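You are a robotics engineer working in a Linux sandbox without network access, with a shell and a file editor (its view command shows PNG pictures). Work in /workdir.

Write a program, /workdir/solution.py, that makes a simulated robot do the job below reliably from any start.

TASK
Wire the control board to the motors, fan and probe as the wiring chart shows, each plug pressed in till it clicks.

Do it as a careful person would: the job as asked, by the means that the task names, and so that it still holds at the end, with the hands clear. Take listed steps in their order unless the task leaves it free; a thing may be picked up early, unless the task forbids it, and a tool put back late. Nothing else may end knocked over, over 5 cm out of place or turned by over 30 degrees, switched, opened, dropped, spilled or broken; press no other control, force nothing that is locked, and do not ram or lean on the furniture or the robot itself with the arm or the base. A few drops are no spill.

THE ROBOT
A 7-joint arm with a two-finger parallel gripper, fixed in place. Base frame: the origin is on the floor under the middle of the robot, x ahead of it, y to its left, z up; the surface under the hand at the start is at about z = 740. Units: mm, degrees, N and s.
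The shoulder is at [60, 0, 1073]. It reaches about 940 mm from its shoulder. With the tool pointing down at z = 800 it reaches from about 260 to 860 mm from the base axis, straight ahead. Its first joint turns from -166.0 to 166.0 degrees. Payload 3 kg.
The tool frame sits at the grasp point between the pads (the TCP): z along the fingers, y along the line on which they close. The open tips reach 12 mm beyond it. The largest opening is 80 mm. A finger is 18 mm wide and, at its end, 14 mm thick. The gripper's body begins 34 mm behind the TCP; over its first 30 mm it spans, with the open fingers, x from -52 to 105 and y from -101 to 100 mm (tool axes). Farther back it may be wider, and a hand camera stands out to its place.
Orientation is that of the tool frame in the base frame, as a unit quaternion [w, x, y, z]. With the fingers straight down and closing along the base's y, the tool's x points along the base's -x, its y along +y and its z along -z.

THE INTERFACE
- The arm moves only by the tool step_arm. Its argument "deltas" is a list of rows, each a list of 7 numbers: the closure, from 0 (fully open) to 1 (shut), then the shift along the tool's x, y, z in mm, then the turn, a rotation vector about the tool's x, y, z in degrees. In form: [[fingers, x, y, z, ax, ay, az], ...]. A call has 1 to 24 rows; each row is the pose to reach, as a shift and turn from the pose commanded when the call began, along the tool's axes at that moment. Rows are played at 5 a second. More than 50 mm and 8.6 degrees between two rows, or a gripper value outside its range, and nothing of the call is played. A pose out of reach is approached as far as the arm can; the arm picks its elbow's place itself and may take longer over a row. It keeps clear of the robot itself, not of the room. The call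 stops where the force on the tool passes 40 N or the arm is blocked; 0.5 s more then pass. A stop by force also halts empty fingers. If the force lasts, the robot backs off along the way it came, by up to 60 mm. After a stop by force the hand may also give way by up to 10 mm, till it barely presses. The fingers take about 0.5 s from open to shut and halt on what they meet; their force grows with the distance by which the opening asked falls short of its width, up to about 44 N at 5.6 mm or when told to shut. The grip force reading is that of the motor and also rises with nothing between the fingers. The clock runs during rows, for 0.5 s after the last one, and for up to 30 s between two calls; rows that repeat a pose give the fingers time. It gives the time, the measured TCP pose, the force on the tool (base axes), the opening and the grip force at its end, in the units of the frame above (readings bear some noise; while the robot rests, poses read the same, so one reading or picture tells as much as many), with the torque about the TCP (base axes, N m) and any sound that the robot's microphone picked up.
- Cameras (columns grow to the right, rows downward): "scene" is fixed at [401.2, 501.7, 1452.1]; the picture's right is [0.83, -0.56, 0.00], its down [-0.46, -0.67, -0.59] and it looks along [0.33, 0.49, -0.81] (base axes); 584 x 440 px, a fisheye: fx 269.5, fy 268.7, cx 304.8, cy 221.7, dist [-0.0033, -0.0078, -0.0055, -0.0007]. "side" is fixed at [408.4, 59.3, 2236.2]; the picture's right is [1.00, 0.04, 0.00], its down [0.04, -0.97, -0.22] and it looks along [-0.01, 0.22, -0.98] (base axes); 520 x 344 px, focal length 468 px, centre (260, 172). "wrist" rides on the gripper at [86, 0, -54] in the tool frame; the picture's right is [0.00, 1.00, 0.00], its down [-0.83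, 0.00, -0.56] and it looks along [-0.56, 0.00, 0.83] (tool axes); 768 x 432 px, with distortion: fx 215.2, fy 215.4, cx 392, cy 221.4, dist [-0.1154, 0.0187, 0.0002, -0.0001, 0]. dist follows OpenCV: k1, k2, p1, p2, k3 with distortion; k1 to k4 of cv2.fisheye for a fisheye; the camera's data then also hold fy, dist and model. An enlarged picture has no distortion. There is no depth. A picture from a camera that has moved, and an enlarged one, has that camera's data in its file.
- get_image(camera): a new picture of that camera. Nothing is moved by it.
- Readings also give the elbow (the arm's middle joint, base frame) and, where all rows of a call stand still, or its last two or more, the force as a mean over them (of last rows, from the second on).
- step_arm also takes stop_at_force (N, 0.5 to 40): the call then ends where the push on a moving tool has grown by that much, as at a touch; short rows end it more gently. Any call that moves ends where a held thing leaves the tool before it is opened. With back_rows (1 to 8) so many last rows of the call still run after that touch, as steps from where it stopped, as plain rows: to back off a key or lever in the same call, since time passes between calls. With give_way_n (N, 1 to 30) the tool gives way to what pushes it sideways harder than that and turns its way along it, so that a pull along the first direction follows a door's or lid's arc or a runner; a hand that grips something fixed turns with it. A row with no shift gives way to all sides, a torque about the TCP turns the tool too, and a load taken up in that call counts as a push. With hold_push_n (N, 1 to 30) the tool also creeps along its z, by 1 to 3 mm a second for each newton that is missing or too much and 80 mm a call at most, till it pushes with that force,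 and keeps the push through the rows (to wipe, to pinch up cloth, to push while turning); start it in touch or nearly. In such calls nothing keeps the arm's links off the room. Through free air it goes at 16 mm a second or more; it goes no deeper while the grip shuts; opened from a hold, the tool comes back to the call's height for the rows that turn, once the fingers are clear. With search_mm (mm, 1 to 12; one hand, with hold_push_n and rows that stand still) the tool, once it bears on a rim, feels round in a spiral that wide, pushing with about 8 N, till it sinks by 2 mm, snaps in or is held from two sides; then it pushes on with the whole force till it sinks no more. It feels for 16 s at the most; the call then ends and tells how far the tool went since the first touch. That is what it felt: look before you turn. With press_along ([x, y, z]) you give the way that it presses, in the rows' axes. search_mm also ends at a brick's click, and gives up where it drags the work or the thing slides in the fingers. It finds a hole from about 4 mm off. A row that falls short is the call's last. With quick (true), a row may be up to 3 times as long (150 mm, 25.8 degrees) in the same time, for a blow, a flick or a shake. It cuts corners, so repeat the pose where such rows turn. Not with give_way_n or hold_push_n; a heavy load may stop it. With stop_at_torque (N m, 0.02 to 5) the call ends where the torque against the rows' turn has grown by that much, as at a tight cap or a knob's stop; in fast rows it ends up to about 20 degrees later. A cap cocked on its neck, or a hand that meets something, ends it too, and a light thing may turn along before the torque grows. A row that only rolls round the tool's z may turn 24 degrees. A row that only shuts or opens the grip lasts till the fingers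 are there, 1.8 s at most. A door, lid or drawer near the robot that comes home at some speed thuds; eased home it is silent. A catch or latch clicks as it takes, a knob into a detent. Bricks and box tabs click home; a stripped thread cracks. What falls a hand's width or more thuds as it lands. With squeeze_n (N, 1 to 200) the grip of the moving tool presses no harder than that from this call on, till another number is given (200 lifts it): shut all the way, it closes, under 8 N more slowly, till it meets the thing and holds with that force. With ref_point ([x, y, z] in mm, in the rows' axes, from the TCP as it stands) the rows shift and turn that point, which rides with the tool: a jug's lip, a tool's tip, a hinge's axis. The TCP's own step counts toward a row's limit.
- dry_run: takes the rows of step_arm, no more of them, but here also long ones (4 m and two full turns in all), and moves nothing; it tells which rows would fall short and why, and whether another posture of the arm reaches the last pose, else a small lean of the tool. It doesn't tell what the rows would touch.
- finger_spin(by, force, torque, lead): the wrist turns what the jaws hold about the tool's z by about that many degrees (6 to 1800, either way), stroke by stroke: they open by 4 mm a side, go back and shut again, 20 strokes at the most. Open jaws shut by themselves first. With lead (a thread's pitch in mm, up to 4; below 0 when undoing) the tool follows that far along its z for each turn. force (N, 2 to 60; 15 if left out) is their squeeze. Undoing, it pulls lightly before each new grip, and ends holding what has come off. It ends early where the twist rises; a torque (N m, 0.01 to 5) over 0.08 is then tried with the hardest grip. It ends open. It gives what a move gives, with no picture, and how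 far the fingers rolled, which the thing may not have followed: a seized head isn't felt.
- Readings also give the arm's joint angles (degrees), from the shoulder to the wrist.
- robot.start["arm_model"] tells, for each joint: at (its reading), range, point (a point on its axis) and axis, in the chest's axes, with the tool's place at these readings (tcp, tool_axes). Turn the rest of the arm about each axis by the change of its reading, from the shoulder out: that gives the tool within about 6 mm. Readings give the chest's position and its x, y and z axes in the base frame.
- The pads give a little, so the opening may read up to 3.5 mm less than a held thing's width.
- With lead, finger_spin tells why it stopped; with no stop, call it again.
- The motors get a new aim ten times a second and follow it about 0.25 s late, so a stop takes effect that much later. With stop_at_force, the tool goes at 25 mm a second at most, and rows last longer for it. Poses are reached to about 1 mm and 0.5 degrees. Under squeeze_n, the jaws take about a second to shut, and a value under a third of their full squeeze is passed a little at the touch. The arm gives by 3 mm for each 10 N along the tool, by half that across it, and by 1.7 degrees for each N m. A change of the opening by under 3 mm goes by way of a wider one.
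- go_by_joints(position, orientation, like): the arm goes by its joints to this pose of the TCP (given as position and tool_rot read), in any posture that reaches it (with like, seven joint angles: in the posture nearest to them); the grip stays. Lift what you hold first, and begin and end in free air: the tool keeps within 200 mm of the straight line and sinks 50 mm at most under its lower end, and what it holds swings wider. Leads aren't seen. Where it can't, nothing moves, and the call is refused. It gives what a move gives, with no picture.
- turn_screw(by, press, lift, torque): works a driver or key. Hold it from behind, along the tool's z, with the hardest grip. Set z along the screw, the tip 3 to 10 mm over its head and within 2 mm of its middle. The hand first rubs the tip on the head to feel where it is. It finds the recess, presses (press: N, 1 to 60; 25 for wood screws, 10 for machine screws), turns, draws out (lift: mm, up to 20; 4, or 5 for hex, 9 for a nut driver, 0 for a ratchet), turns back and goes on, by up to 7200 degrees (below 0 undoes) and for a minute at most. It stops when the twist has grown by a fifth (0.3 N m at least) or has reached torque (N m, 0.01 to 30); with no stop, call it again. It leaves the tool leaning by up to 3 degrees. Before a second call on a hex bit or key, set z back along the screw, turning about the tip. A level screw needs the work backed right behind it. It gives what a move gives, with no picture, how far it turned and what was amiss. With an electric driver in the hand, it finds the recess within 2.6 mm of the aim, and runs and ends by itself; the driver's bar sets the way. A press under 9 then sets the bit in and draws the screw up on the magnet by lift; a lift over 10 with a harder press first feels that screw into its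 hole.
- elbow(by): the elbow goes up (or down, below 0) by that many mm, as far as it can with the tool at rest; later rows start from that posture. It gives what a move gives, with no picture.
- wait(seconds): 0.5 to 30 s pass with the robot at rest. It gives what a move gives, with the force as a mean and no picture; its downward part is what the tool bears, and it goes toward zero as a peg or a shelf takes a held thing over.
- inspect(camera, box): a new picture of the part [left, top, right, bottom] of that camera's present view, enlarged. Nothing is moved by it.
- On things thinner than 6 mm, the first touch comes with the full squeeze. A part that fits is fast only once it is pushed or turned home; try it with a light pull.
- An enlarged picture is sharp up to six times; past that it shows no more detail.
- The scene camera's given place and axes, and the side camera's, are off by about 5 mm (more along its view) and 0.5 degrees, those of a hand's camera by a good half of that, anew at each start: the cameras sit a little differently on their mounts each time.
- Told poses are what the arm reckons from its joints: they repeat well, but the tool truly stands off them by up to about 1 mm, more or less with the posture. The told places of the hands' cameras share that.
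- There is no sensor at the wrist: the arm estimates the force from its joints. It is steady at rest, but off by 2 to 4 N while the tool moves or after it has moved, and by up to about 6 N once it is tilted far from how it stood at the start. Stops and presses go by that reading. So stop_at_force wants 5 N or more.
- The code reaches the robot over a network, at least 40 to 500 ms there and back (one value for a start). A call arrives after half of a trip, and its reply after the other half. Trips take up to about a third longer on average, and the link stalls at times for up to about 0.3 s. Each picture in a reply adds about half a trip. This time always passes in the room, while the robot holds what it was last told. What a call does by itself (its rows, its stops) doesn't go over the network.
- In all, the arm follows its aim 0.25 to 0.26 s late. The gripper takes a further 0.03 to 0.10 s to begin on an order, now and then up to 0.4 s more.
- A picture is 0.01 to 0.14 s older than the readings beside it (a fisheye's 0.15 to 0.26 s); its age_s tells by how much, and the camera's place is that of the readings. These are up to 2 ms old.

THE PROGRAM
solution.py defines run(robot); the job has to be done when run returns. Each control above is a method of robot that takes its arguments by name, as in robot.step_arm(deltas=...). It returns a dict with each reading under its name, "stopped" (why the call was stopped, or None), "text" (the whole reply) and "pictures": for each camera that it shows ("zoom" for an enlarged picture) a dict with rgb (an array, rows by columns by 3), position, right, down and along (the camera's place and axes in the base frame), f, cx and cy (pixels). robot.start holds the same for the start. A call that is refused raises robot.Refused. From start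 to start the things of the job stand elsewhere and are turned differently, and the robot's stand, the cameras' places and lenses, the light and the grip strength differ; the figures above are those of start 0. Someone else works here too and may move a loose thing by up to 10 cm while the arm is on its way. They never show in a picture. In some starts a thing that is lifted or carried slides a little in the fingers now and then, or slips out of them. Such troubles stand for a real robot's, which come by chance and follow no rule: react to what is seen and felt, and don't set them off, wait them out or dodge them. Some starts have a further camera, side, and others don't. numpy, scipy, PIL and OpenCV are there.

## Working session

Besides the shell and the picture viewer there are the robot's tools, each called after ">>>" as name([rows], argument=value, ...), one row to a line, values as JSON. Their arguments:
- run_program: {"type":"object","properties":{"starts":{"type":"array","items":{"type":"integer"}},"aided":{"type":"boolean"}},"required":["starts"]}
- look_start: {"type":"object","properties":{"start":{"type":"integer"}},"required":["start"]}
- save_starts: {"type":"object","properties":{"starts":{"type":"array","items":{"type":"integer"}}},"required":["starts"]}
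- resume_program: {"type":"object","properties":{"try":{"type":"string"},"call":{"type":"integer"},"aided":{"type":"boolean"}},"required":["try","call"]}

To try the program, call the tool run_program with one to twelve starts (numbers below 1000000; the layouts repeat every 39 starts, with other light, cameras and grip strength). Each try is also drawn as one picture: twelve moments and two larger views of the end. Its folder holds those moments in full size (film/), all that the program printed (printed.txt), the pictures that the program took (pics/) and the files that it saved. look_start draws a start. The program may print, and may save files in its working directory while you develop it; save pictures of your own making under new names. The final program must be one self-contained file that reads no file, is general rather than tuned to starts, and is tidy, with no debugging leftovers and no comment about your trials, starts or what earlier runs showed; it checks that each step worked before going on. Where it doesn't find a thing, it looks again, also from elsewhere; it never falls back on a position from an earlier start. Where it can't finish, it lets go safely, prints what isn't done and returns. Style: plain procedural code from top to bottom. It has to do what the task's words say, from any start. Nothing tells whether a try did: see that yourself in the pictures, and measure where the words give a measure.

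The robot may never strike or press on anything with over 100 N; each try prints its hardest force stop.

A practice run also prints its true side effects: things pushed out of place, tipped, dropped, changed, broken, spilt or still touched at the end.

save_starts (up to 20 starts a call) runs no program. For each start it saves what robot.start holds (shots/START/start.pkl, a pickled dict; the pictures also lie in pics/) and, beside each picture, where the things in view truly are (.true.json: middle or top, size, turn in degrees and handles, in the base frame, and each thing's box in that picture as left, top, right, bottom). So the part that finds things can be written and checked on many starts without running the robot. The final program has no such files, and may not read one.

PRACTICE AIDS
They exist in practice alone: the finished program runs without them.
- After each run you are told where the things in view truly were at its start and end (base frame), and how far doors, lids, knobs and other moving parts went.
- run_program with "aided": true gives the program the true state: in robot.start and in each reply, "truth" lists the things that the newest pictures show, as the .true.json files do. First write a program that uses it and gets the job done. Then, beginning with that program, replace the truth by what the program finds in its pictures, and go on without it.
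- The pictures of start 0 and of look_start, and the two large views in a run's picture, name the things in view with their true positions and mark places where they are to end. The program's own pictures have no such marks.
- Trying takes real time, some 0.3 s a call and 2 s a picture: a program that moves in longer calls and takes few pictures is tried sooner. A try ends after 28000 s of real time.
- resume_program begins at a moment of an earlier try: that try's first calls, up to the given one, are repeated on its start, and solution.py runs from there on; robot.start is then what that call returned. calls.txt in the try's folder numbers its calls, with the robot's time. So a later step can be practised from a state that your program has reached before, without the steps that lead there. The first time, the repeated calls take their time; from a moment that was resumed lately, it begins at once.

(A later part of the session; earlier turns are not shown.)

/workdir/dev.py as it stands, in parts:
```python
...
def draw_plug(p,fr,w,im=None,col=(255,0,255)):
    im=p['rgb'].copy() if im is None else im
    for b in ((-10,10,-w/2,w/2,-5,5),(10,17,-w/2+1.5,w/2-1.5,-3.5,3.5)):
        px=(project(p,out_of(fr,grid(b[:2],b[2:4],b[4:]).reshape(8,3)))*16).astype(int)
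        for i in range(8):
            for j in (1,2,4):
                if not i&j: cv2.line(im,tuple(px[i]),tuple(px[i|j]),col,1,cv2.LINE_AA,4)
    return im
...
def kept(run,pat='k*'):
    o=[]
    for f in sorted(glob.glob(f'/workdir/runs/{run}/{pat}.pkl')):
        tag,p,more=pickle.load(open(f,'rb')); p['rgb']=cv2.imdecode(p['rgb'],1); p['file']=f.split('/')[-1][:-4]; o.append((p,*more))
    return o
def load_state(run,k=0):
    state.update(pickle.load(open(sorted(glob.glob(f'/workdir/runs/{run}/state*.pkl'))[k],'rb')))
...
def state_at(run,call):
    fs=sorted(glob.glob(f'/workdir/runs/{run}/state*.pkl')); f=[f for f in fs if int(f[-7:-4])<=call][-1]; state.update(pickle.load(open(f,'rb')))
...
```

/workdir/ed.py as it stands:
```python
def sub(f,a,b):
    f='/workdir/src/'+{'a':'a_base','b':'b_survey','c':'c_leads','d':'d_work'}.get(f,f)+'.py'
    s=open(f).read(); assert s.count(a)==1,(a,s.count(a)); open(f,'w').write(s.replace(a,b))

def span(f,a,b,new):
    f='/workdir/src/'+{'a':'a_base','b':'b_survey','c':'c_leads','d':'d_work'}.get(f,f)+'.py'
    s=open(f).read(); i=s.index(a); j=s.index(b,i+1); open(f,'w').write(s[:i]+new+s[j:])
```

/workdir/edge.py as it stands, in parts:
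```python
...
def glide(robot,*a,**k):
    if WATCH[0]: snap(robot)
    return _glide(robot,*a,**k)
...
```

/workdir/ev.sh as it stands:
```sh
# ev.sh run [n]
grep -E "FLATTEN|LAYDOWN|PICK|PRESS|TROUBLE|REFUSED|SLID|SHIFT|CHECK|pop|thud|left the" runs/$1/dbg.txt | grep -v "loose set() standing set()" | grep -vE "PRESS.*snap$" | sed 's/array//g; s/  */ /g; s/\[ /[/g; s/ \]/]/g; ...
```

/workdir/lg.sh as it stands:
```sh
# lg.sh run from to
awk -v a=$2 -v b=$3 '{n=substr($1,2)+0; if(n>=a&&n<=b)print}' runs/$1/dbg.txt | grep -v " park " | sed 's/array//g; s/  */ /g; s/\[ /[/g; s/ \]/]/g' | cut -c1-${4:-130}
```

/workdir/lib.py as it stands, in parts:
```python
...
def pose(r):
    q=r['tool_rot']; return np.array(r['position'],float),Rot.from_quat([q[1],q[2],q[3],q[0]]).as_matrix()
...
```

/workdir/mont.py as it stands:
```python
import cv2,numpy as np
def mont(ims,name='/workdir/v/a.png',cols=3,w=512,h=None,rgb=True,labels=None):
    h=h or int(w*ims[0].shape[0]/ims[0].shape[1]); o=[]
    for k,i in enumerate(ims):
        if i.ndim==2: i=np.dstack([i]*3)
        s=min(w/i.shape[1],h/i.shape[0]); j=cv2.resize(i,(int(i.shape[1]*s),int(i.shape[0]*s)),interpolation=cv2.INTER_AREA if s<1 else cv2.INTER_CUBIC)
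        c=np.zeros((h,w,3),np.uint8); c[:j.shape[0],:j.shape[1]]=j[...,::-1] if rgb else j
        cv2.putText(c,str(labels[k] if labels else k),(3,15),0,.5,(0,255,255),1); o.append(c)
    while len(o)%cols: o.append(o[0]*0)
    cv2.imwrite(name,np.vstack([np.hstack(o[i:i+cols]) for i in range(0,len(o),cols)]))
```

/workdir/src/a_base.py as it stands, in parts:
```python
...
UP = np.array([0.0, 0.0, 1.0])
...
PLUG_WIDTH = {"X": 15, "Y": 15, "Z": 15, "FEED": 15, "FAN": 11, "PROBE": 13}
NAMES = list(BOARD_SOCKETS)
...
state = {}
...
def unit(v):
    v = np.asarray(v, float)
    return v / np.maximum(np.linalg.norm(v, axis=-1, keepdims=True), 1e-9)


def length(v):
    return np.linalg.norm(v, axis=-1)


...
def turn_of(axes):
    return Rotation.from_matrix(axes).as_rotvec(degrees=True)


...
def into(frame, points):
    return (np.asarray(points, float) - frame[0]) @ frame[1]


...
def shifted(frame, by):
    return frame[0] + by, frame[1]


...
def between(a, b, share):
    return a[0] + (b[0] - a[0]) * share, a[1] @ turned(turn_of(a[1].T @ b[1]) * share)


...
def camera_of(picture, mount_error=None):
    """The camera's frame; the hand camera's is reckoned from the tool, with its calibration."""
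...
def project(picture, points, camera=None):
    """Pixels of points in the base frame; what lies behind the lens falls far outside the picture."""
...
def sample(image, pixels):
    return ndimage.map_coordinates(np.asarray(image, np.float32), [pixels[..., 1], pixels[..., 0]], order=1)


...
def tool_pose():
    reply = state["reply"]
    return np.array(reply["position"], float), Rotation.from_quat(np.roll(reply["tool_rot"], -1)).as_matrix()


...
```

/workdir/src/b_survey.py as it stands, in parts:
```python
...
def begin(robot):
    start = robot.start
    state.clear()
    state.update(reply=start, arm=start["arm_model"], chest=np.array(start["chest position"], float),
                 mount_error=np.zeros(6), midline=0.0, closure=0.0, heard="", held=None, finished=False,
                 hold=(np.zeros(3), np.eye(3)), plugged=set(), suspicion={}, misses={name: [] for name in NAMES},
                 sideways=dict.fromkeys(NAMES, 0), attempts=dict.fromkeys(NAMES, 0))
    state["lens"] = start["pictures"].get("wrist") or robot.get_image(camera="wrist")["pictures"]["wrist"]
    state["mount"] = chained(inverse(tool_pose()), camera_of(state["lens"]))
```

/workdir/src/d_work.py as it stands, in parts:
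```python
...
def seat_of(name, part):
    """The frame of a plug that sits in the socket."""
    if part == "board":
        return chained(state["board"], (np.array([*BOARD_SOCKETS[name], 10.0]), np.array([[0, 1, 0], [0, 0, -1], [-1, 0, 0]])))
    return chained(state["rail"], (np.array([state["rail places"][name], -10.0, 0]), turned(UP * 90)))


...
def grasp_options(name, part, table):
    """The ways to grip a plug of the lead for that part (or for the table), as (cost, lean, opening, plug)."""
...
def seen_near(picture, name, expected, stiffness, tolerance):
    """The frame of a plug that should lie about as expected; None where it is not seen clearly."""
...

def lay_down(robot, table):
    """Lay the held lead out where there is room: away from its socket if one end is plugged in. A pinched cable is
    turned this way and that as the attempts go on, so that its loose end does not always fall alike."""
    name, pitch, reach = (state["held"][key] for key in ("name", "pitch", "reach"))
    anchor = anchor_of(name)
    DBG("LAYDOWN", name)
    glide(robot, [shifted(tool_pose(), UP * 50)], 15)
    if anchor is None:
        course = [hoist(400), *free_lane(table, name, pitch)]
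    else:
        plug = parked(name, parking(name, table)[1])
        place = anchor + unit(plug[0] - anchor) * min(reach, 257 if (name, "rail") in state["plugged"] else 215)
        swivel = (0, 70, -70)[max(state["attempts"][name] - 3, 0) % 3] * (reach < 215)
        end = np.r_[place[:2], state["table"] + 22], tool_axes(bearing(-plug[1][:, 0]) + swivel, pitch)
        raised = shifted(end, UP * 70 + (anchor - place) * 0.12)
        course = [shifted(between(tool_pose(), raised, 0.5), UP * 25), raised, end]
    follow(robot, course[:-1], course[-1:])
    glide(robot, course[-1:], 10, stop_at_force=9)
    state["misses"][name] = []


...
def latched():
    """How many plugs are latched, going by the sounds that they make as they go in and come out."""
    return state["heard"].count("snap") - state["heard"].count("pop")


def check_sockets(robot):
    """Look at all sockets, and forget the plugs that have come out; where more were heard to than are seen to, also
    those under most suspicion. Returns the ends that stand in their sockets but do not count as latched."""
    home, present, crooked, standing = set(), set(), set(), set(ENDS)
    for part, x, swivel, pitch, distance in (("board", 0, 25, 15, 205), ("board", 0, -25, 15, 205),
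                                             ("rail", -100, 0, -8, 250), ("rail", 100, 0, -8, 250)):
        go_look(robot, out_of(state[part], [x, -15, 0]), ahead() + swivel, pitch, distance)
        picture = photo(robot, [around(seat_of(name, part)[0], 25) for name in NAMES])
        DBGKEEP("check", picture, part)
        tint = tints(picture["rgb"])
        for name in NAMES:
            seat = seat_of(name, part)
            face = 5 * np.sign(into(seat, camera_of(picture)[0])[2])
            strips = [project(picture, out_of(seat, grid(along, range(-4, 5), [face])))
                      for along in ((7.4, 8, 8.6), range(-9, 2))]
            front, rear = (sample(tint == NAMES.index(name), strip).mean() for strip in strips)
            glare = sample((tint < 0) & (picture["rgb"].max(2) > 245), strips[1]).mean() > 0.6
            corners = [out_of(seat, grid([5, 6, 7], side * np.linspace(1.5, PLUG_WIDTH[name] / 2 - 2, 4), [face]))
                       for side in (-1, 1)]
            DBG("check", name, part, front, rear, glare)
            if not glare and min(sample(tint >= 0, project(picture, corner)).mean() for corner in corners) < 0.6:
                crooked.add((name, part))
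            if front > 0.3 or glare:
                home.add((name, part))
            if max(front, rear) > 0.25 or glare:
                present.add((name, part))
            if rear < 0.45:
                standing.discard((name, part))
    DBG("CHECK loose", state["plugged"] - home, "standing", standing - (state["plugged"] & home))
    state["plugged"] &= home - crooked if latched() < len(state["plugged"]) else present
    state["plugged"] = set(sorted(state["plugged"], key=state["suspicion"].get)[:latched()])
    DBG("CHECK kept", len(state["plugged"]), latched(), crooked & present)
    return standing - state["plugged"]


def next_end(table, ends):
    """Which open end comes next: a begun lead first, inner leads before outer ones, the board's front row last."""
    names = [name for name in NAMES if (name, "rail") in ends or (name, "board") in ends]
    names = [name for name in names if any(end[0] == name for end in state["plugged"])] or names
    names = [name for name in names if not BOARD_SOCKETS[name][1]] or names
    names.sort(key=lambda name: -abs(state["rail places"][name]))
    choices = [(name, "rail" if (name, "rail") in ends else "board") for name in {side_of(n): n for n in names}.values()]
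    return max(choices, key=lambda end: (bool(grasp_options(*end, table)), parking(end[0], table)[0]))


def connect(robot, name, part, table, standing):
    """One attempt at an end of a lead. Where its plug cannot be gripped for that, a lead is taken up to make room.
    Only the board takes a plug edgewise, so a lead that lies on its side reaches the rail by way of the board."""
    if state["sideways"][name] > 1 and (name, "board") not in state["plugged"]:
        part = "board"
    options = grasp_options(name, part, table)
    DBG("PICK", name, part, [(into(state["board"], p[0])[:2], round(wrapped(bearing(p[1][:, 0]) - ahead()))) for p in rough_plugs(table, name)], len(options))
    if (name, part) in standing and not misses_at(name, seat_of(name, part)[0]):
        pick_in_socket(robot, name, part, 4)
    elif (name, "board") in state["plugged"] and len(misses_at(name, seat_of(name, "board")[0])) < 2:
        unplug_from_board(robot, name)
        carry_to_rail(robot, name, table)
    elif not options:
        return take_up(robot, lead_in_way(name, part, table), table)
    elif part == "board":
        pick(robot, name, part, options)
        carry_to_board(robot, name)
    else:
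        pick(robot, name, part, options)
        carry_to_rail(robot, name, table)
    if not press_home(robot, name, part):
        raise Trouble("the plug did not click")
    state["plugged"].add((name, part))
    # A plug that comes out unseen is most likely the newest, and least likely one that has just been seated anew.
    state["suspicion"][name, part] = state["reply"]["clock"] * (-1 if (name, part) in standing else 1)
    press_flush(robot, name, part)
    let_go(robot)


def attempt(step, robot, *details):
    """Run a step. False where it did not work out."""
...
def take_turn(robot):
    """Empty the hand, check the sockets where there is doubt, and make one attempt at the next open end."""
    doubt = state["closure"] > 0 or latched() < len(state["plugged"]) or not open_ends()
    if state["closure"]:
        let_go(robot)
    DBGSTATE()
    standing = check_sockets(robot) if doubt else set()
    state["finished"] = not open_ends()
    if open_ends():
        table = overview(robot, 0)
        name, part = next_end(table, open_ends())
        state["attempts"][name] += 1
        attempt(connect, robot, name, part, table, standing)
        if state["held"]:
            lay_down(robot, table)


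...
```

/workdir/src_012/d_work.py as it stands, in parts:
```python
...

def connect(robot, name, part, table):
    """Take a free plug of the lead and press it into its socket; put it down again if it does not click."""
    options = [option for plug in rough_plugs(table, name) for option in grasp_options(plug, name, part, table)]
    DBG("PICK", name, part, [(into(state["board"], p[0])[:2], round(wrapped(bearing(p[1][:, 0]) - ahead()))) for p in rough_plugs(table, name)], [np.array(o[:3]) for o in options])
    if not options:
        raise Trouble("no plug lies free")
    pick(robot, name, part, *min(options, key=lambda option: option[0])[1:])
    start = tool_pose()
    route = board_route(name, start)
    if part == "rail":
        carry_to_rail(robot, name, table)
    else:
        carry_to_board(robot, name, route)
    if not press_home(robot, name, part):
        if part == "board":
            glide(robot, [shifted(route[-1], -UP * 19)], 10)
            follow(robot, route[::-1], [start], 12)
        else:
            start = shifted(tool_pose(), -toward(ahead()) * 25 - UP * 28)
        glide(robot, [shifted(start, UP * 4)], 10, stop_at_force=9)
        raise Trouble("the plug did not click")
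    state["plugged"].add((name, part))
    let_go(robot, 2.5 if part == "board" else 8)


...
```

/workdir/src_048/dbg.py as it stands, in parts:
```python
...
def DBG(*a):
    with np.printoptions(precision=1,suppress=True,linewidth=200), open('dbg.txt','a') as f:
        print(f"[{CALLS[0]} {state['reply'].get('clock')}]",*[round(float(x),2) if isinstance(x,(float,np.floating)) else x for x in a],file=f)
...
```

```bash
cd /workdir && cat > t55.py <<'E'
from dev import *
import multiprocessing as mp
def one(run):
    R=[]
    try: load_state(run,1)
    except Exception: return R
    K=kept(run,'k*check')
    for i,(p,part) in enumerate(K):
        if part!='rail': continue
        state_at(run,int(p['file'][1:4]))
        for n in NAMES:
            s=seat_of(n,part)
            if (n,part) in state['plugged'] and abs(into(s,camera_of(p)[0])[1])<100:
                f=seen_near(p,n,s,[1e-4,1e-4,1,1e3,1e3,1e-4],0.6)
                R.append((run,p['file'],n,*(np.r_[into(s,f[0])[:2],turn_of(s[1].T@f[1])[2]] if f else [np.nan]*3)))
    return R
if __name__=='__main__':
    runs=[r[5:] for r in sorted(glob.glob('runs/0[34]*')) if glob.glob(r+'/k*check.pkl')]
    R=sum(mp.Pool(4).map(one,runs),[]); pickle.dump(R,open('gaps.pkl','wb')); print(len(runs),len(R))
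    for n in NAMES:
        a=np.array([r[3:] for r in R if r[2]==n]); print(n,len(a),np.isnan(a[:,0]).sum(),np.nanpercentile(a[:,0],[0,5,50,95,100]),np.nanpercentile(a[:,2],[0,5,50,95,100]))
    for r in R:
        if abs(r[5])>2.2 or r[3]<-1: print(r[:3],np.array(r[3:]))
E
timeout 570 python t55.py
```

```text
37 435
X 87 0 [-0.07  0.19  1.04  1.54  1.78] [-6.09 -4.81 -0.88  0.48  2.15]
Y 77 1 [-0.32  0.    1.12  2.8   3.32] [-1.08 -0.78  0.13  1.39  2.43]
Z 88 0 [-2.02 -1.73  0.56  2.42  3.4 ] [-6.27 -3.33 -0.83  0.5   5.56]
FEED 90 0 [-1.25 -0.58  0.47  1.1   1.45] [-0.74 -0.15  0.96  2.15  2.69]
FAN 45 0 [-0.47  0.05  0.78  1.48  1.66] [-0.71 -0.56  0.35  2.53  6.85]
PROBE 48 0 [-0.72  0.28  0.9   1.77  2.44] [-3.71 -2.51 -0.98  0.14  0.36]
('032_start161', 'k415_check', 'FEED') [0.83 0.26 2.69]
('032_start165', 'k411_check', 'Z') [-1.06 -1.08 -0.55]
('032_start172', 'k403_check', 'X') [ 1.1   0.02 -3.16]
('032_start172', 'k403_check', 'Y') [0.73 0.67 2.43]
('032_start193', 'k414_check', 'FEED') [ 0.66 -0.2   2.53]
('040_start211', 'k565_check', 'PROBE') [ 0.93 -0.3  -2.38]
('040_start211', 'k609_check', 'PROBE') [ 0.65  0.21 -3.71]
('040_start233', 'k471_check', 'Z') [ 0.23 -0.35 -2.73]
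('040_start256', 'k411_check', 'FAN') [0.77 0.53 2.21]
('040_start278', 'k266_check', 'X') [ 0.94 -0.43 -2.22]
('040_start283', 'k415_check', 'FAN') [1.3  0.96 5.48]
('040_start283', 'k417_check', 'FEED') [0.98 0.2  2.62]
('040_start288', 'k417_check', 'X') [ 0.83 -0.69 -3.26]
('041_start242', 'k440_check', 'PROBE') [ 0.64 -0.12 -3.45]
('041_start263', 'k415_check', 'X') [ 0.86 -0.39 -2.77]
('041_start269', 'k182_check', 'X') [ 0.58  0.02 -2.77]
('041_start272', 'k419_check', 'X') [ 1.68 -0.96 -4.95]
('041_start272', 'k421_check', 'PROBE') [ 0.97  0.07 -2.58]
('041_start284', 'k243_check', 'Z') [-0.62 -0.84 -2.99]
('041_start284', 'k517_check', 'Z') [ 0.17 -0.18 -2.34]
('041_start296', 'k443_check', 'FAN') [1.41 0.32 2.61]
('043_start254', 'k221_check', 'Z') [ 1.27  1.25 -3.72]
('043_start254', 'k256_check', 'Z') [ 0.93  1.24 -3.22]
('043_start254', 'k256_check', 'FEED') [-1.25  0.72 -0.08]
('044_start272', 'k417_check', 'X') [ 1.26 -0.8  -4.65]
('044_start272', 'k461_check', 'X') [ 1.55  0.02 -4.34]
('048_start409', 'k363_check', 'X') [ 0.9  -0.52 -4.38]
('048_start409', 'k667_check', 'X') [ 0.77 -0.18 -4.88]
('048_start428', 'k510_check', 'Z') [ 0.53 -0.04 -2.25]
('049_start409', 'k324_check', 'X') [ 1.08 -0.66 -5.9 ]
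('049_start409', 'k358_check', 'X') [ 1.27 -0.33 -3.65]
('049_start409', 'k416_check', 'X') [ 0.78 -1.15 -4.99]
('049_start409', 'k584_check', 'X') [ 1.11 -0.12 -6.09]
('049_start421', 'k297_check', 'X') [ 0.57 -0.68 -2.69]
('049_start421', 'k299_check', 'Z') [-1.14 -0.11 -3.77]
('049_start421', 'k331_check', 'X') [ 0.06 -0.16 -2.37]
('049_start421', 'k333_check', 'Z') [-1.69  0.48 -3.36]
('049_start421', 'k363_check', 'X') [ 0.56 -0.47 -2.28]
('049_start421', 'k365_check', 'Z') [-0.2  -0.11 -2.68]
('049_start421', 'k397_check', 'Z') [-1.29  0.26 -3.56]
('049_start421', 'k429_check', 'X') [ 0.11 -0.38 -3.45]
('049_start421', 'k431_check', 'Z') [-2.02  0.29 -3.25]
('049_start421', 'k459_check', 'X') [ 0.49 -0.36 -2.34]
('049_start421', 'k461_check', 'Z') [-1.82  0.16 -3.2 ]
('049_start421', 'k461_check', 'FEED') [-0.46 -0.46  2.51]
('049_start421', 'k534_check', 'X') [ 0.1  -0.27 -3.56]
('049_start421', 'k536_check', 'Z') [-1.76 -2.52  4.45]
('049_start421', 'k568_check', 'Z') [-1.87 -2.08  5.56]
('049_start421', 'k740_check', 'X') [-0.07 -0.5  -2.94]
('049_start421', 'k740_check', 'FAN') [-0.27  0.29  6.85]
('049_start421', 'k742_check', 'Z') [-1.78  1.12 -6.27]
```

```bash
cd /workdir && for r in 048_start409 048_start428; do sh ev.sh $r 300 110 | awk '/edgewise/{exit} {print}' | grep -v PICK.*board; grep -B8 "slipped" runs/$r/dbg.txt | sed 's/  */ /g' | cut -c1-150| head -12; done
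```

```text
[22 34] PICK FEED rail [[468 -39] -84 [198 -80] 100] 8
[84 135] PICK Z rail [[-145 -98] -80 [-409 -156] 105] 8
[111 183] SHIFT fake pop
[119 196] CHECK kept 2 2 {'Y' 'board'}
[122 199] PICK X rail [[180 -134] 90 [453 -143] -94] 4
[132 216]  [181 -29 402] F [0 3 0] w 0 [33 -14 -2 129 12 48 69] STOP the held thing left the tool; the command
[132 216] TROUBLE the lead slipped from the fingers
[147 236] CHECK loose set standing {'Z' 'rail'}
[147 236] CHECK kept 2 3 {'Y' 'board'}
[150 238] PICK X rail [[137  85] 30 [327 -102] -118] 4
[167 266] SLID [1 0 1]
[208 332] SHIFT fake pop
[211 334] PICK Z rail [[297  -51] -104] 4
[221 352]  [269 -30 319] F [0 2 0] w 14 [23 -6 3 134 -21 32 -79] EXTRA {'heard': 'pop' 'stops so far': '1 the 
[267 426]  [16 -23 43] F [-0 2 0] w 4 [-27 68 63 138 -151 48 98] STOP stopped in row 13: the held thing left t
[276 438] PICK Y rail [[-464 -38] 98 [-197 -1] -82] 8
[332 526]  [-15 -25 43] F [0 2 0] w 6 [-22 67 64 138 -150 50 102] STOP stopped in row 13: the held thing left 
[127 209.1] . [ 181.8 -133.2 31.8] F [0.9 1.2 0.3] w 25.1 [ 23 23 3 140 44 34 32] EXTRA {'stops so far': '1, the hardest at 40 N'}
[128 210.7] . [ 181.7 -132.5 15.1] F [ 0.8 1. -0.1] w 25.1 [ 23 26 3 139 46 32 30] EXTRA {'stops so far': '1, the hardest at 40 N'}
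[129 212.0] . [ 181.7 -132.5 15.1] F [ 0.7 1.2 -0.1] w 14.2 [ 23 26 3 139 46 32 30] EXTRA {'stops so far': '1, the hardest at 40 N'}
[130 212.0] near X 0.1 [-0.2 -0.9 0.1] [0.1 2.4 0.3]
[131 214.0] . [ 181.9 -132.9 85.9] F [ 0. 1.7 -1.4] w 14.2 [ 24 14 1 143 39 39 38] EXTRA {'stops so far': '1, the hardest at 40 N'}
[131 214.0] LAY 43 [-189.4 -87.2 -23.2]
[131 214.0] plan 7.01 6 6
[132 216.5] . [181.3 -29.6 402.5] F [0.5 3. 0.1] w 0.0 [ 33 -14 -2 129 12 48 69] STOP the held thing left the tool; the commanded pose is now the meas
[132 216.5] TROUBLE the lead slipped from the fingers
[22 33] PICK FEED rail [[130 17] 69 [384 -73] -109] 8
[83 124] PICK X rail [[167 -95] 112 [420 -7] -73] 5
[110 167] SHIFT fake pop
[118 179] CHECK kept 2 2 {'Y' 'board'}
[121 182] PICK Z rail [[-325 -15] 64 [-86 -145] -122] 8
[132 198] REFUSED [78 -13 -40 129 -9 32 -199]
[180 278]  [15 -27 43] F [0 -1 1] w 0 [-79 67 65 150 -152 52 100] STOP stopped in row 13: the held thing left 
[187 288] SHIFT fake pop
[190 290] PICK X rail [[-242  10] 86] 4
[200 305]  [-235 9 319] F [0 0 0] w 14 [6 -3 27 132 20 26 110] EXTRA {'heard': 'pop' 'stops so far': '1 the ha
[229 352] FLATTEN X 8 [-10 1] 15
[257 389] PICK Y rail [[-448 -137] 91 [-175 -147] -95] 8
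[313 471]  [-14 -25 43] F [1 -0 1] w 0 [-73 67 64 150 -154 56 105] STOP stopped in row 13: the held thing left
```

```bash
cd /workdir && cat > e10.py <<'E'
from ed import *
sub('d','''    """Look at all sockets, and forget the plugs that have come out; where more were heard to than are seen to, also
    those under most suspicion. Returns the ends that stand in their sockets but do not count as latched."""
    home,''','''    """Look at all sockets. Returns the ends whose plugs seem to be home, those with any sign of their plugs,
    and those whose plugs clearly stand in them."""
    home,''')
sub('d','def check_sockets(robot):','def look_at_sockets(robot):')
sub('d','''            if not glare and min(sample(tint >= 0, project(picture, corner)).mean() for corner in corners) < 0.6:
                crooked.add((name, part))
''','''            square = min(sample(tint >= 0, project(picture, corner)).mean() for corner in corners) > 0.6
            if part == "board" and not square and not glare:
                crooked.add((name, part))
''')
span('d','    DBG("CHECK loose"','def next_end','''    DBG("CHECK loose", state["plugged"] - home, "standing", standing - (state["plugged"] & home), crooked & state["plugged"] or "")
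    return home - crooked, present, standing


def check_sockets(robot):
    """Forget the plugs that are seen to have come out; where more were heard to, also those under most suspicion.
    A pull that took a plug from the board may have loosened the lead's other plug too, so that is seated anew."""
    home, present, standing = look_at_sockets(robot)
    kept = state["plugged"] & (home if latched() < len(state["plugged"]) else present)
    kept -= {(name, "rail") for name, _ in state["plugged"] - kept}
    state["plugged"] = set(sorted(kept, key=state["suspicion"].get)[:latched()])
    state["standing"] = standing - state["plugged"]
    DBG("CHECK kept", len(state["plugged"]), latched(), state["standing"] or "")


''')
sub('d','''    """Which open end comes next: a begun lead first, inner leads before outer ones, the board's front row last."""
''','''    """Which open end comes next: a loosened plug or a begun lead first, inner leads before outer ones, and the
    board's front row last."""
    ends = [end for end in ends if end in state["standing"] and end in state["suspicion"]] or ends
''')
sub('d','def connect(robot, name, part, table, standing):','def connect(robot, name, part, table):')
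sub('d','''    options = grasp_options(name, part, table)
    DBG("PICK"''','''    options, standing = grasp_options(name, part, table), (name, part) in state["standing"]
    DBG("PICK"''')
sub('d','if (name, part) in standing and not misses_at','if standing and not misses_at')
sub('d','(-1 if (name, part) in standing else 1)','(-1 if standing else 1)')
sub('d','doubt = state["closure"] > 0 or latched()','doubt = state["closure"] or state["standing"] or latched()')
sub('d','''    standing = check_sockets(robot) if doubt else set()
''','''    if doubt:
        check_sockets(robot)
''')
sub('d','attempt(connect, robot, name, part, table, standing)','attempt(connect, robot, name, part, table)')
sub('d','''    glide(robot, [shifted(tool_pose(), UP * 50)], 15)
    if anchor is None:
''','''    glide(robot, [tethered(shifted(tool_pose(), UP * 50), anchor, reach)], 15)
    if anchor is None:
''')
sub('d','''        raised = shifted(end, UP * 70 + (anchor - place) * 0.12)
        course = [shifted(between(tool_pose(), raised, 0.5), UP * 25), raised, end]
''','''        raised = tethered(shifted(end, UP * 70 + (anchor - place) * 0.12), anchor, reach)
        course = [tethered(shifted(between(tool_pose(), raised, 0.5), UP * 25), anchor, reach), raised, end]
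''')
sub('d','def lay_down(robot, table):','''def tethered(pose, anchor, reach):
    """The pose, drawn toward the anchor where a cable of that reach would be taut."""
    if anchor is None or length(pose[0] - anchor) < reach:
        return pose
    return anchor + unit(pose[0] - anchor) * reach, pose[1]


def lay_down(robot, table):''')
span('b','                 hold=(np.zeros(3)','    state["lens"]','''                 hold=(np.zeros(3), np.eye(3)), plugged=set(), standing=set(), suspicion={},
                 misses={name: [] for name in NAMES}, sideways=dict.fromkeys(NAMES, 0), attempts=dict.fromkeys(NAMES, 0))
''')
E
python e10.py; sed -i 's/^PRESSES=.*//' edge.py; cat >> edge.py <<'E'
    if n==4 and n not in DONE:
        DONE.add(n); e=[e for e in state["plugged"] if e[1]=="rail"][0]; DBG("SHIFT fake",e); state["plugged"].discard(e); state["standing"]={e}
E
sh mk.sh edge.py; grep -n "misses" src/d_work.py
```

```text
64:def misses_at(name, place):
66:    return [lean for missed, lean in state["misses"][name] if length(missed - place) < 15]
73:        clutter, misses = clutter_around(plug, name, table), misses_at(name, plug[0])
80:            if room > 1 and plays and len(misses) < 2:
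84:                    cost = rank + 2 * awkward + cramped + 20 * len(misses) + 5 * (lean in misses)
237:    state["misses"][name].append((rough[0], lean))
257:    state["misses"][name] = []
335:    state["misses"][name].append((plug[0], lean))
353:    state["misses"][name], state["sideways"][name] = [], 0
503:    state["misses"][name] = []
609:    if standing and not misses_at(name, seat_of(name, part)[0]):
611:    elif (name, "board") in state["plugged"] and len(misses_at(name, seat_of(name, "board")[0])) < 2:
```

>>> run_program(starts=[409,428,421,397,403])

```text
start 409: the program ran to its end; ended at 791 s after 496 calls; force stops 0; side effects: none; picture: runs/050_start409/film.png
truly, at the start (base frame, mm): yellow lead middle [520.0, 121.0, 742.0]; yellow plug middle [426.0, 222.0, 745.0], turned 43.0 degrees; yellow plug middle [615.0, 20.0, 745.0], turned -137.0 degrees; green lead middle [147.0, 657.0, 742.0]; green plug middle [38.0, 742.0, 745.0], turned 53.0 degrees; green plug middle [259.0, 575.0, 745.0], turned -127.0 degrees; blue lead middle [109.0, 543.0, 742.0]; blue plug middle [-6.0, 620.0, 745.0], turned 57.0 degrees; blue plug middle [227.0, 471.0, 745.0], turned -123.0 degrees; purple lead middle [587.0, 165.0, 742.0]; purple plug middle [475.0, 247.0, 745.0], turned 54.0 degrees; purple plug middle [699.0, 83.0, 745.0], turned -126.0 degrees; red lead middle [586.0, 306.0, 742.0]; red plug middle [534.0, 434.0, 745.0], turned 21.0 degrees; red plug middle [635.0, 176.0, 745.0], turned -159.0 degrees; orange lead middle [349.0, 626.0, 742.0]
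truly, at the end (base frame, mm): yellow lead middle [383.0, 493.0, 789.0]; yellow plug middle [452.0, 545.0, 776.0], turned -44.0 degrees; yellow plug middle [364.0, 472.0, 775.0], turned 136.0 degrees; green lead middle [365.0, 508.0, 789.0]; green plug middle [384.0, 452.0, 777.0], turned 135.0 degrees; green plug middle [401.0, 596.0, 776.0], turned -45.0 degrees; blue lead middle [456.0, 407.0, 783.0]; blue plug middle [407.0, 428.0, 775.0], turned 136.0 degrees; blue plug middle [554.0, 444.0, 776.0], turned -45.0 degrees; purple lead middle [431.0, 441.0, 778.0]; purple plug middle [503.0, 495.0, 776.0], turned -45.0 degrees; purple plug middle [428.0, 407.0, 775.0], turned 135.0 degrees; red lead middle [333.0, 533.0, 781.0]; red plug middle [327.0, 452.0, 775.0], turned 135.0 degrees; red plug middle [350.0, 647.0, 776.0], turned -45.0 degrees; orange lead middle [489.0, 379.0, 779.0]
All twelve plugs clicked home.

start 428: the program ran to its end; ended at 670 s after 451 calls; force stops 0; side effects: none; picture: runs/050_start428/film.png
truly, at the start (base frame, mm): yellow lead middle [489.0, -216.0, 742.0]; yellow plug middle [444.0, -84.0, 745.0], turned 19.0 degrees; yellow plug middle [534.0, -346.0, 745.0], turned -161.0 degrees; green lead middle [397.0, 388.0, 742.0]; green plug middle [404.0, 527.0, 745.0], turned -2.0 degrees; green plug middle [394.0, 250.0, 745.0], turned 178.0 degrees; blue lead middle [459.0, 285.0, 742.0]; blue plug middle [528.0, 406.0, 745.0], turned -29.0 degrees; blue plug middle [394.0, 163.0, 745.0], turned 151.0 degrees; purple lead middle [513.0, -176.0, 743.0]; purple plug middle [560.0, -46.0, 745.0], turned -19.0 degrees; purple plug middle [467.0, -307.0, 745.0], turned 161.0 degrees; red lead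 middle [581.0, -162.0, 742.0]; red plug middle [556.0, -298.0, 745.0], turned 170.0 degrees; orange lead middle [606.0, 338.0, 742.0]; orange plug middle [584.0, 474.0, 745.0], turned 8.0 degrees
truly, at the end (base frame, mm): yellow lead middle [574.0, 107.0, 793.0]; yellow plug middle [541.0, 125.0, 775.0], turned 90.0 degrees; yellow plug middle [655.0, 116.0, 777.0], turned -89.0 degrees; green lead middle [562.0, 141.0, 788.0]; green plug middle [539.0, 95.0, 776.0], turned 90.0 degrees; green plug middle [655.0, 188.0, 776.0], turned -90.0 degrees; blue lead middle [562.0, 17.0, 787.0]; blue plug middle [655.0, -28.0, 776.0], turned -90.0 degrees; blue plug middle [539.0, 65.0, 776.0], turned 90.0 degrees; purple lead middle [568.0, 52.0, 793.0]; purple plug middle [541.0, 35.0, 775.0], turned 90.0 degrees; purple plug middle [655.0, 44.0, 776.0], turned -90.0 degrees; red lead middle [565.0, 188.0, 781.0]; red plug middle [501.0, 138.0, 775.0], turned 90.0 degrees; red plug middle [655.0, 260.0, 776.0], turned -90.0 degrees; orange lead middle [563.0, -27.0, 780.0]
All twelve plugs clicked home.

start 421: the program ran to its end; ended at 1435 s after 900 calls; force stops 0; side effects: wb green lead b is still touched; picture: runs/050_start421/film.png
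truly, at the start (base frame, mm): yellow lead middle [520.0, 86.0, 742.0]; yellow plug middle [398.0, 151.0, 745.0], turned 62.0 degrees; yellow plug middle [642.0, 20.0, 745.0], turned -118.0 degrees; green lead middle [142.0, 485.0, 742.0]; green plug middle [50.0, 589.0, 745.0], turned 43.0 degrees; green plug middle [238.0, 385.0, 745.0], turned -137.0 degrees; blue lead middle [193.0, 549.0, 742.0]; blue plug middle [132.0, 673.0, 745.0], turned 27.0 degrees; blue plug middle [259.0, 427.0, 745.0], turned -153.0 degrees; purple lead middle [577.0, 119.0, 742.0]; purple plug middle [450.0, 174.0, 745.0], turned 67.0 degrees; purple plug middle [705.0, 65.0, 745.0], turned -113.0 degrees; red lead middle [658.0, 195.0, 742.0]; red plug middle [546.0, 277.0, 745.0], turned 53.0 degrees; orange lead middle [348.0, 524.0, 742.0]; orange plug middle [260.0, 631.0, 745.0], turned 38.0 degrees
truly, at the end (base frame, mm): yellow lead middle [229.0, 516.0, 759.0]; yellow plug middle [279.0, 502.0, 750.0], turned -155.0 degrees; yellow plug middle [130.0, 590.0, 750.0], turned 52.0 degrees; green lead middle [435.0, 389.0, 767.0]; green plug middle [454.0, 371.0, 749.0], turned -175.0 degrees; green plug middle [437.0, 490.0, 776.0], turned -45.0 degrees; blue lead middle [508.0, 293.0, 804.0]; blue plug middle [589.0, 337.0, 776.0], turned 135.0 degrees; blue plug middle [443.0, 322.0, 775.0], turned 135.0 degrees; purple lead middle [499.0, 318.0, 774.0]; purple plug middle [538.0, 389.0, 776.0], turned -46.0 degrees; red lead middle [658.0, 196.0, 742.0]; red plug middle [548.0, 282.0, 745.0], turned 50.0 degrees; red plug middle [767.0, 111.0, 745.0], turned -126.0 degrees; orange lead middle [348.0, 524.0, 742.0]; orange plug middle [260.0, 631.0, 745.0], turned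 38.0 degrees
Setback: the plug sits badly between the fingers
Setback: the lead slipped from the fingers
Setback: something is in the fingers' way
Setback: the plug is not squarely between the fingers
Setback: the plug is not squarely between the fingers
Setback: something is in the fingers' way
Setback: the plug sits badly between the fingers
Setback: the plug does not lie as the map showed
Setback: the plug does not lie as the map showed
Setback: the plug sits badly between the fingers
call limit 4

start 397: the program ran to its end; ended at 1359 s after 803 calls; force stops 0; side effects: none; picture: runs/050_start397/film.png
truly, at the start (base frame, mm): yellow lead middle [590.0, 137.0, 742.0]; yellow plug middle [528.0, 261.0, 745.0], turned 27.0 degrees; yellow plug middle [651.0, 13.0, 747.0], turned -155.0 degrees; green lead middle [153.0, 394.0, 742.0]; green plug middle [54.0, 492.0, 745.0], turned 46.0 degrees; green plug middle [254.0, 300.0, 745.0], turned -134.0 degrees; blue lead middle [219.0, 502.0, 742.0]; blue plug middle [128.0, 607.0, 745.0], turned 42.0 degrees; blue plug middle [310.0, 398.0, 745.0], turned -140.0 degrees; purple lead middle [636.0, 6.0, 742.0]; purple plug middle [509.0, 59.0, 745.0], turned 68.0 degrees; purple plug middle [765.0, -46.0, 745.0], turned -112.0 degrees; red lead middle [732.0, 151.0, 742.0]; red plug middle [602.0, 198.0, 745.0], turned 70.0 degrees; red plug middle [862.0, 102.0, 745.0], turned -110.0 degrees; orange lead middle [257.0, 353.0, 742.0]
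truly, at the end (base frame, mm): yellow lead middle [443.0, 307.0, 774.0]; yellow plug middle [400.0, 294.0, 775.0], turned 136.0 degrees; yellow plug middle [488.0, 368.0, 776.0], turned -44.0 degrees; green lead middle [395.0, 347.0, 793.0]; green plug middle [420.0, 272.0, 775.0], turned 135.0 degrees; green plug middle [437.0, 419.0, 776.0], turned 135.0 degrees; blue lead middle [503.0, 251.0, 782.0]; blue plug middle [443.0, 252.0, 775.0], turned 136.0 degrees; blue plug middle [588.0, 267.0, 776.0], turned -47.0 degrees; purple lead middle [480.0, 258.0, 780.0]; purple plug middle [538.0, 318.0, 776.0], turned -45.0 degrees; purple plug middle [464.0, 230.0, 775.0], turned 134.0 degrees; red lead middle [372.0, 354.0, 781.0]; red plug middle [363.0, 275.0, 775.0], turned 135.0 degrees; red plug middle [386.0, 471.0, 776.0], turned -45.0 degrees; orange lead middle [523.0, 203.0, 780.0]
Setback: the plug sits badly between the fingers
Setback: the plug sits badly between the fingers
Setback: the plug lies on its side
All twelve plugs clicked home.

start 403: the program ran to its end; ended at 1223 s after 762 calls; force stops 0; side effects: none; picture: runs/050_start403/film.png
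truly, at the start (base frame, mm): yellow lead middle [636.0, 86.0, 743.0]; yellow plug middle [510.0, 144.0, 745.0], turned 69.0 degrees; yellow plug middle [760.0, 25.0, 745.0], turned -116.0 degrees; green lead middle [152.0, 478.0, 742.0]; green plug middle [66.0, 587.0, 745.0], turned 39.0 degrees; green plug middle [242.0, 373.0, 745.0], turned -141.0 degrees; blue lead middle [202.0, 450.0, 742.0]; blue plug middle [125.0, 565.0, 745.0], turned 35.0 degrees; blue plug middle [284.0, 338.0, 745.0], turned -145.0 degrees; purple lead middle [583.0, 95.0, 742.0]; purple plug middle [486.0, 194.0, 745.0], turned 49.0 degrees; purple plug middle [679.0, -5.0, 745.0], turned -135.0 degrees; red lead middle [659.0, 189.0, 742.0]; red plug middle [590.0, 309.0, 745.0], turned 29.0 degrees; red plug middle [725.0, 67.0, 745.0], turned -151.0 degrees; orange lead middle [364.0, 560.0, 742.0]
truly, at the end (base frame, mm): yellow lead middle [427.0, 376.0, 788.0]; yellow plug middle [400.0, 365.0, 775.0], turned 136.0 degrees; yellow plug middle [487.0, 440.0, 776.0], turned -45.0 degrees; green lead middle [403.0, 391.0, 788.0]; green plug middle [420.0, 342.0, 775.0], turned 135.0 degrees; green plug middle [437.0, 490.0, 776.0], turned -45.0 degrees; blue lead middle [506.0, 295.0, 792.0]; blue plug middle [589.0, 338.0, 776.0], turned 134.0 degrees; blue plug middle [442.0, 321.0, 775.0], turned 135.0 degrees; purple lead middle [502.0, 324.0, 786.0]; purple plug middle [465.0, 300.0, 775.0], turned 135.0 degrees; purple plug middle [538.0, 389.0, 776.0], turned -47.0 degrees; red lead middle [370.0, 426.0, 783.0]; red plug middle [363.0, 346.0, 775.0], turned 135.0 degrees; red plug middle [386.0, 541.0, 776.0], turned -45.0 degrees; orange lead middle [525.0, 263.0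, 778.0]
Setback: the plug sits badly between the fingers
Setback: the plug sits badly between the fingers
All twelve plugs clicked home.
```

```bash
cd /workdir; for s in 409 428 421 397 403; do echo == $s; sh ev.sh 050_start$s 300 100 | grep -vE "width|left t|PICK (FAN|PROBE)| 6[23]\] F|PICK.*\] [1-9]$" | sed 's/ F \[.*EXTRA//' | head -32; done
```

```text
== 409
[139 218]  [14 -26 45] F [1 3 0] w 0 [-28 68 64 138 -153 48 100] STOP stopped in row 13: the held th
[145 228] SHIFT fake 'Z' 'rail'
[153 238] CHECK loose set standing {'Z' 'rail'} 
[153 238] CHECK kept 3 4 {'Z' 'rail'}
[156 240] PICK Z rail [] 0
[164 270] PRESS Z rail [-2 1 1] 4 
[166 272] SLID [1 0 2]
[167 273]  [108 92 48] {'heard': 'pop'}
[184 302] CHECK kept 4 4 
[305 490]  [-15 -25 46] F [0 3 0] w 0 [-23 67 64 139 -152 51 103] STOP stopped in row 13: the held t
[311 499] SHIFT edgewise Z
[336 538] SHIFT done 8
[336 538] SHIFT edgewise Y
[365 583] SHIFT done 8
[496 790] CHECK loose {'Y' 'board'} standing {'Y' 'board'} {'Y' 'board'}
[496 790] CHECK kept 12 12 
== 428
[145 214] SHIFT fake 'X' 'rail'
[153 223] CHECK loose set standing {'X' 'rail'} 
[153 223] CHECK kept 3 4 {'X' 'rail'}
[156 225] PICK X rail [] 0
[164 244] PRESS X rail [-4 1 -0] 4 
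[166 245] SLID [2 -0 2]
[184 274] CHECK kept 4 5 
[198 292] REFUSED [77 -12 -40 129 -9 31 -199]
[246 370]  [15 -28 47] F [0 -0 0] w 0 [-80 66 65 150 -153 53 101] STOP stopped in row 13: the held t
[312 464]  [-15 -27 47] F [0 -0 1] w 6 [-75 70 65 151 -156 59 103] STOP stopped in row 13: the held 
[451 669] CHECK kept 12 13 
== 421
[138 225]  [14 -26 45] F [0 -1 1] w 0 [-50 72 63 144 -155 40 84] STOP stopped in row 13: the held th
[144 235] SHIFT fake 'FEED' 'rail'
[152 246] CHECK loose set standing {'FEED' 'rail'} 
[152 246] CHECK kept 3 4 {'FEED' 'rail'}
[155 248] PICK FEED rail [] 0
[160 259] TROUBLE the plug sits badly between the fingers
[175 281] CHECK loose set standing {'FEED' 'rail'} 
[175 281] CHECK kept 3 4 {'FEED' 'rail'}
[178 284] PICK FEED rail [] 0
[190 305]  [44 -9 60] {'heard': 'pop'}
[191 306]  [44 -9 129] {'heard': 'pop'}
[194 315]  [45 -9 399] {'heard': 'pop pop'}
[201 330] SLID [1 -0 1]
[204 338] TROUBLE the lead slipped from the fingers
[219 361] CHECK loose {'Z' 'board' 'Z' 'rail'} standing set {'Z' 'board'}
[219 361] CHECK kept 1 1 
[222 363] PICK FEED board [[204 4] -161] 0
[231 379] FLATTEN FEED 8 [-0 -89] 10
[232 380] LAYDOWN FEED
[250 410] CHECK kept 1 1 
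[262 430] FLATTEN FEED 8 [-1 -89] 10
[397 649] SLID [1 -0 1]
[403 662]  [-15 -26 47] F [0 0 4] w 0 [-44 67 64 145 -154 42 92] STOP stopped in row 13: the held th
[419 687] TROUBLE something is in the fingers' way
[435 711] CHECK loose {'FEED' 'rail'} standing {'FEED' 'rail'} 
[435 711] CHECK kept 6 6 
[447 731]  [4 104 22] {'heard': 'pop'}
[449 734] FLATTEN Z 6 [15 -0] 15
[481 789] CHECK loose {'FEED' 'rail'} standing set 
[481 789] CHECK kept 6 6 
[484 791] PICK FEED rail [[76 112] -106] 0
[496 812]  [44 -10 60] {'heard': 'pop'}
== 397
[138 235]  [14 -24 43] F [-0 -1 4] w 0 [100 37 -56 152 156 47 -138] STOP stopped in row 13: the held
[144 246] SHIFT fake 'Z' 'rail'
[153 260] CHECK loose set standing {'Z' 'rail'} 
[153 260] CHECK kept 3 4 {'Z' 'rail'}
[156 263] PICK Z rail [] 0
[161 274] TROUBLE the plug sits badly between the fingers
[176 297] CHECK loose set standing {'Z' 'rail'} 
[176 297] CHECK kept 3 4 {'Z' 'rail'}
[179 300] PICK Z rail [] 0
[191 321]  [14 -10 59] {'heard': 'pop'}
[195 330]  [14 -10 400] {'heard': 'pop'}
[220 378] CHECK kept 3 3 
[223 380] PICK Z board [[235 -3] -152] 0
[233 399] FLATTEN Z 16 [26 -72] 25
[236 401] LAYDOWN Z
[253 434] CHECK kept 3 3 
[265 452] FLATTEN Z 10 [14 89] 10
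[405 706] PRESS Y board [-6 3 7] 7 
[413 721]  [-15 -26 45] F [-0 -0 3] w 0 [-63 74 62 152 -154 40 75] STOP stopped in row 13: the held 
[420 732] SHIFT edgewise Z
[445 768] SHIFT done 8
[445 768] SHIFT edgewise Y
[464 805]  [-31 0 85] {'heard': 'pop'}
[474 814] SHIFT done 7
[484 830] CHECK loose {'Y' 'board'} standing set {'Y' 'board'}
[484 830] CHECK kept 6 7 {'Y' 'rail'}
[487 832] PICK Y rail [[-57 -99] -70] 0
[492 843] TROUBLE the plug sits badly between the fingers
[507 864] CHECK loose set standing {'Y' 'rail'} 
[507 864] CHECK kept 6 7 {'Y' 'rail'}
[510 866] PICK Y rail [[-58 -99] -70] 0
[519 876] SHIFT Y [-96 -75 37] -166 13
== 403
[145 236] SHIFT fake 'FEED' 'rail'
[153 247] CHECK loose set standing {'FEED' 'rail'} 
[153 247] CHECK kept 3 4 {'FEED' 'rail'}
[156 250] PICK FEED rail [] 0
[161 261] TROUBLE the plug sits badly between the fingers
[176 282] CHECK loose set standing {'FEED' 'rail'} 
[176 282] CHECK kept 3 4 {'FEED' 'rail'}
[179 285] PICK FEED rail [] 0
[191 305]  [44 -10 60] {'heard': 'pop'}
[195 315]  [46 -10 399] {'heard': 'pop'}
[220 363] CHECK kept 3 3 
[223 366] PICK FEED board [[187 -11] -167] 0
[232 381] FLATTEN FEED 9 [6 89] 10
[233 382] LAYDOWN FEED
[251 410] CHECK kept 3 3 
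[254 412] PICK FEED board [[182 -60] -167] 0
[263 429] FLATTEN FEED 8 [8 89] 10
[264 430] LAYDOWN FEED
[282 458] CHECK kept 3 3 
[294 475] FLATTEN FEED 9 [5 89] 10
[373 609]  [15 -26 46] F [0 2 -0] w 0 [-46 64 62 144 -155 37 92] STOP stopped in row 13: the held th
[437 713]  [-14 -26 45] F [0 1 0] w 0 [-44 67 63 145 -154 42 92] STOP stopped in row 13: the held th
[443 722] SHIFT edgewise Z
[462 751]  [93 0 100] {'heard': 'pop'}
[468 757] SHIFT done 7
[476 769] CHECK loose {'Z' 'board'} standing set {'Z' 'board'}
[476 769] CHECK kept 6 7 {'Z' 'rail'}
[479 771] PICK Z rail [] 0
[484 783] TROUBLE the plug sits badly between the fingers
[499 804] CHECK loose set standing {'Z' 'rail'} 
[499 804] CHECK kept 6 7 {'Z' 'rail'}
[502 806] PICK Z rail [] 0
```

```bash
cd /workdir && l(){ sh lg.sh $1 $2 $3 400 | sed -E 's/ \[-?[0-9]+( -?[0-9]+){6}\]//' | cut -c1-${4:-170}; }; l 050_start428 157 171; echo; l 050_start421 156 161;  echo; l 050_start397 158 161; echo; l 050_start409 344 365 | grep -v plan; cat > t53.py <<'E'
from dev import *
ims=[];lab=[]
for run,pat in (('050_start421','k160_hold'),('050_start397','k161_hold'),('050_start403','k161_hold'),('050_start428','k16?_hold')):
  load_state(run,3)
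  for p,n,e in kept(run,pat):
    ims.append(draw_plug(p,e,PLUG_WIDTH[n])); lab.append(run[-3:]+p['file'])
mont(ims,cols=3,w=500,labels=lab)
E
python t53.py
```

```text
[157 231.0] . [-35.8 102.9 139.3] F [-0.5 -0.8 1.] w 80.0
[158 232.4] . [-36.8 102.8 62.] F [0. -0.5 1.] w 23.2
[159 234.0] . [-35.1 102.4 44.6] F [1.7 -0.8 1.9] w 23.2
[160 235.2] . [-36. 101.9 44.5] F [0.4 1.8 1.8] w 14.0
[161 235.2] near X 0.5 [1.3 -0. 1.5] [-0.1 8.2 0.]
[162 235.2] near X 0.5 [0.3 -0.1 0.4] [-0.1 9.9 -0.2]
[163 236.5] . [-36. 99.6 44.6] F [10.7 2.5 1.7] w 14.0
[164 244.9] . [-37.2 102.2 45.3] F [-0.9 0.6 0.6] w 14.0 STOP stopped in row 6: it sank and bears again, or is held from two sides; the commanded pose is now the measured
[164 244.9] PRESS X rail [-4.5 1.2 -0.1] 4 
[165 245.9] . [-36.9 96.3 45.5] F [2.1 -0.2 1.6] w 14.0
[166 245.9] near X 0.11 [5.4 0. 1.4] [-0. 2.9 0.1]
[166 245.9] SLID [2.1 -0.1 2.8]
[167 247.0] . [-37.1 92.3 47.1] F [0.1 -0.9 1.] w 14.0
[168 251.2] . [-36.4 102.2 45.6] F [-3.2 1.7 -1.3] w 14.0 STOP stopped in row 18: the force on the tool changed by as much as was asked; the commanded pose now lies on th
[168 251.2] PRESS X rail [-1.8 0.4 -2.] 5 snap
[169 252.7] . [-36.1 102.3 47.2] F [-1.7 2.9 -1.6] w 15.0
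[170 253.7] . [-36.2 102.3 47.2] F [-1.4 2.1 -2.5] w 14.0
[171 255.7] . [-36.2 102.4 47.3] F [-2.1 0.5 0.3] w 14.0 STOP stopped in row 7: the force on the tool changed by as much as was asked; the commanded pose now lies on the 
[171 255.7] FLUSH X rail [-1.6 0.2 -0.3] 5 

[156 255.3] . [35.3 103.5 139.4] F [0.5 -0.8 2.4] w 80.0
[157 256.8] . [35.6 102.3 62.7] F [0.9 -0.6 1.2] w 22.9
[158 258.5] . [35.7 103.2 45.9] F [-0.9 0.9 2.4] w 22.9
[159 259.8] . [35.5 103.1 46.1] F [-1.4 0.8 2.9] w 13.9
[160 259.8] near FEED 0.24 [-4.7 -0.4 -4.2] [-0.1 31.6 -0.]
[160 259.8] TROUBLE the plug sits badly between the fingers

[158 271.9] . [108.6 103.7 61.] F [-1.3 -0.9 2.2] w 23.0
[159 273.5] . [108.3 102.8 45.3] F [-1.3 -1. 2.4] w 23.0
[160 274.9] . [108.3 102.7 45.5] F [-1.1 -1.3 2.2] w 14.1
[161 274.9] near Z 0.28 [-3.8 0.2 -3.9] [0.1 31.3 0.2]
[161 274.9] TROUBLE the plug sits badly between the fingers

[344 557.4] . [-22.4 0.2 50.6] F [1. 0.9 2.7] w 9.1
[344 557.4] SHIFT width 10.0
[345 559.1] . [-23.8 -0.4 62.8] F [2.3 0.5 0.6] w 9.1 EXTRA {'heard': 'pop'}
[346 559.9] . [-23.8 -0.3 59.7] F [2.1 0.9 2.5] w 9.1
[347 567.4] . [-23.7 1.1 49.8] F [1.9 2.1 3.2] w 9.2 STOP stopped in row 6: it sank and bears again, or is held from two sides; the commanded pose is now the measured one
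[347 567.4] PRESS Y board [-0.2 -0.3 -1.1] 8 snap
[348 568.4] . [-23.6 1. 49.9] F [1.7 2. 2.] w 9.9
[349 570.1] . [-23.6 1. 49.9] F [1.8 2. 1.8] w 9.1
[350 572.5] . [-23.6 1. 49.8] F [1.3 0.7 2.7] w 9.1 STOP stopped in row 8: the force on the tool changed by as much as was asked; the commanded pose now lies on the row's
[350 572.5] FLUSH Y board [-0.2 -0.2 -1.] 8 
[351 573.7] . [-23.4 2. 50.] F [0.9 1.3 1.] w 14.2
[355 575.9] . [-30.9 1.9 86.6] F [0.9 0.6 -0.5] w 14.0
[359 578.4] . [-91.8 4.5 102.3] F [1.8 0.8 1.1] w 14.0
[363 580.3] . [-90.1 3.4 115.7] F [1.4 0.7 1.7] w 14.0
[364 582.4] . [-83.4 3.6 220.5] F [-0.8 1.3 -1.3] w 14.0
[365 583.9] . [-83.7 3.7 220.4] F [-0.9 1.6 -0.7] w 80.0
[365 583.9] SHIFT done 8
[365 583.9] STATE
```

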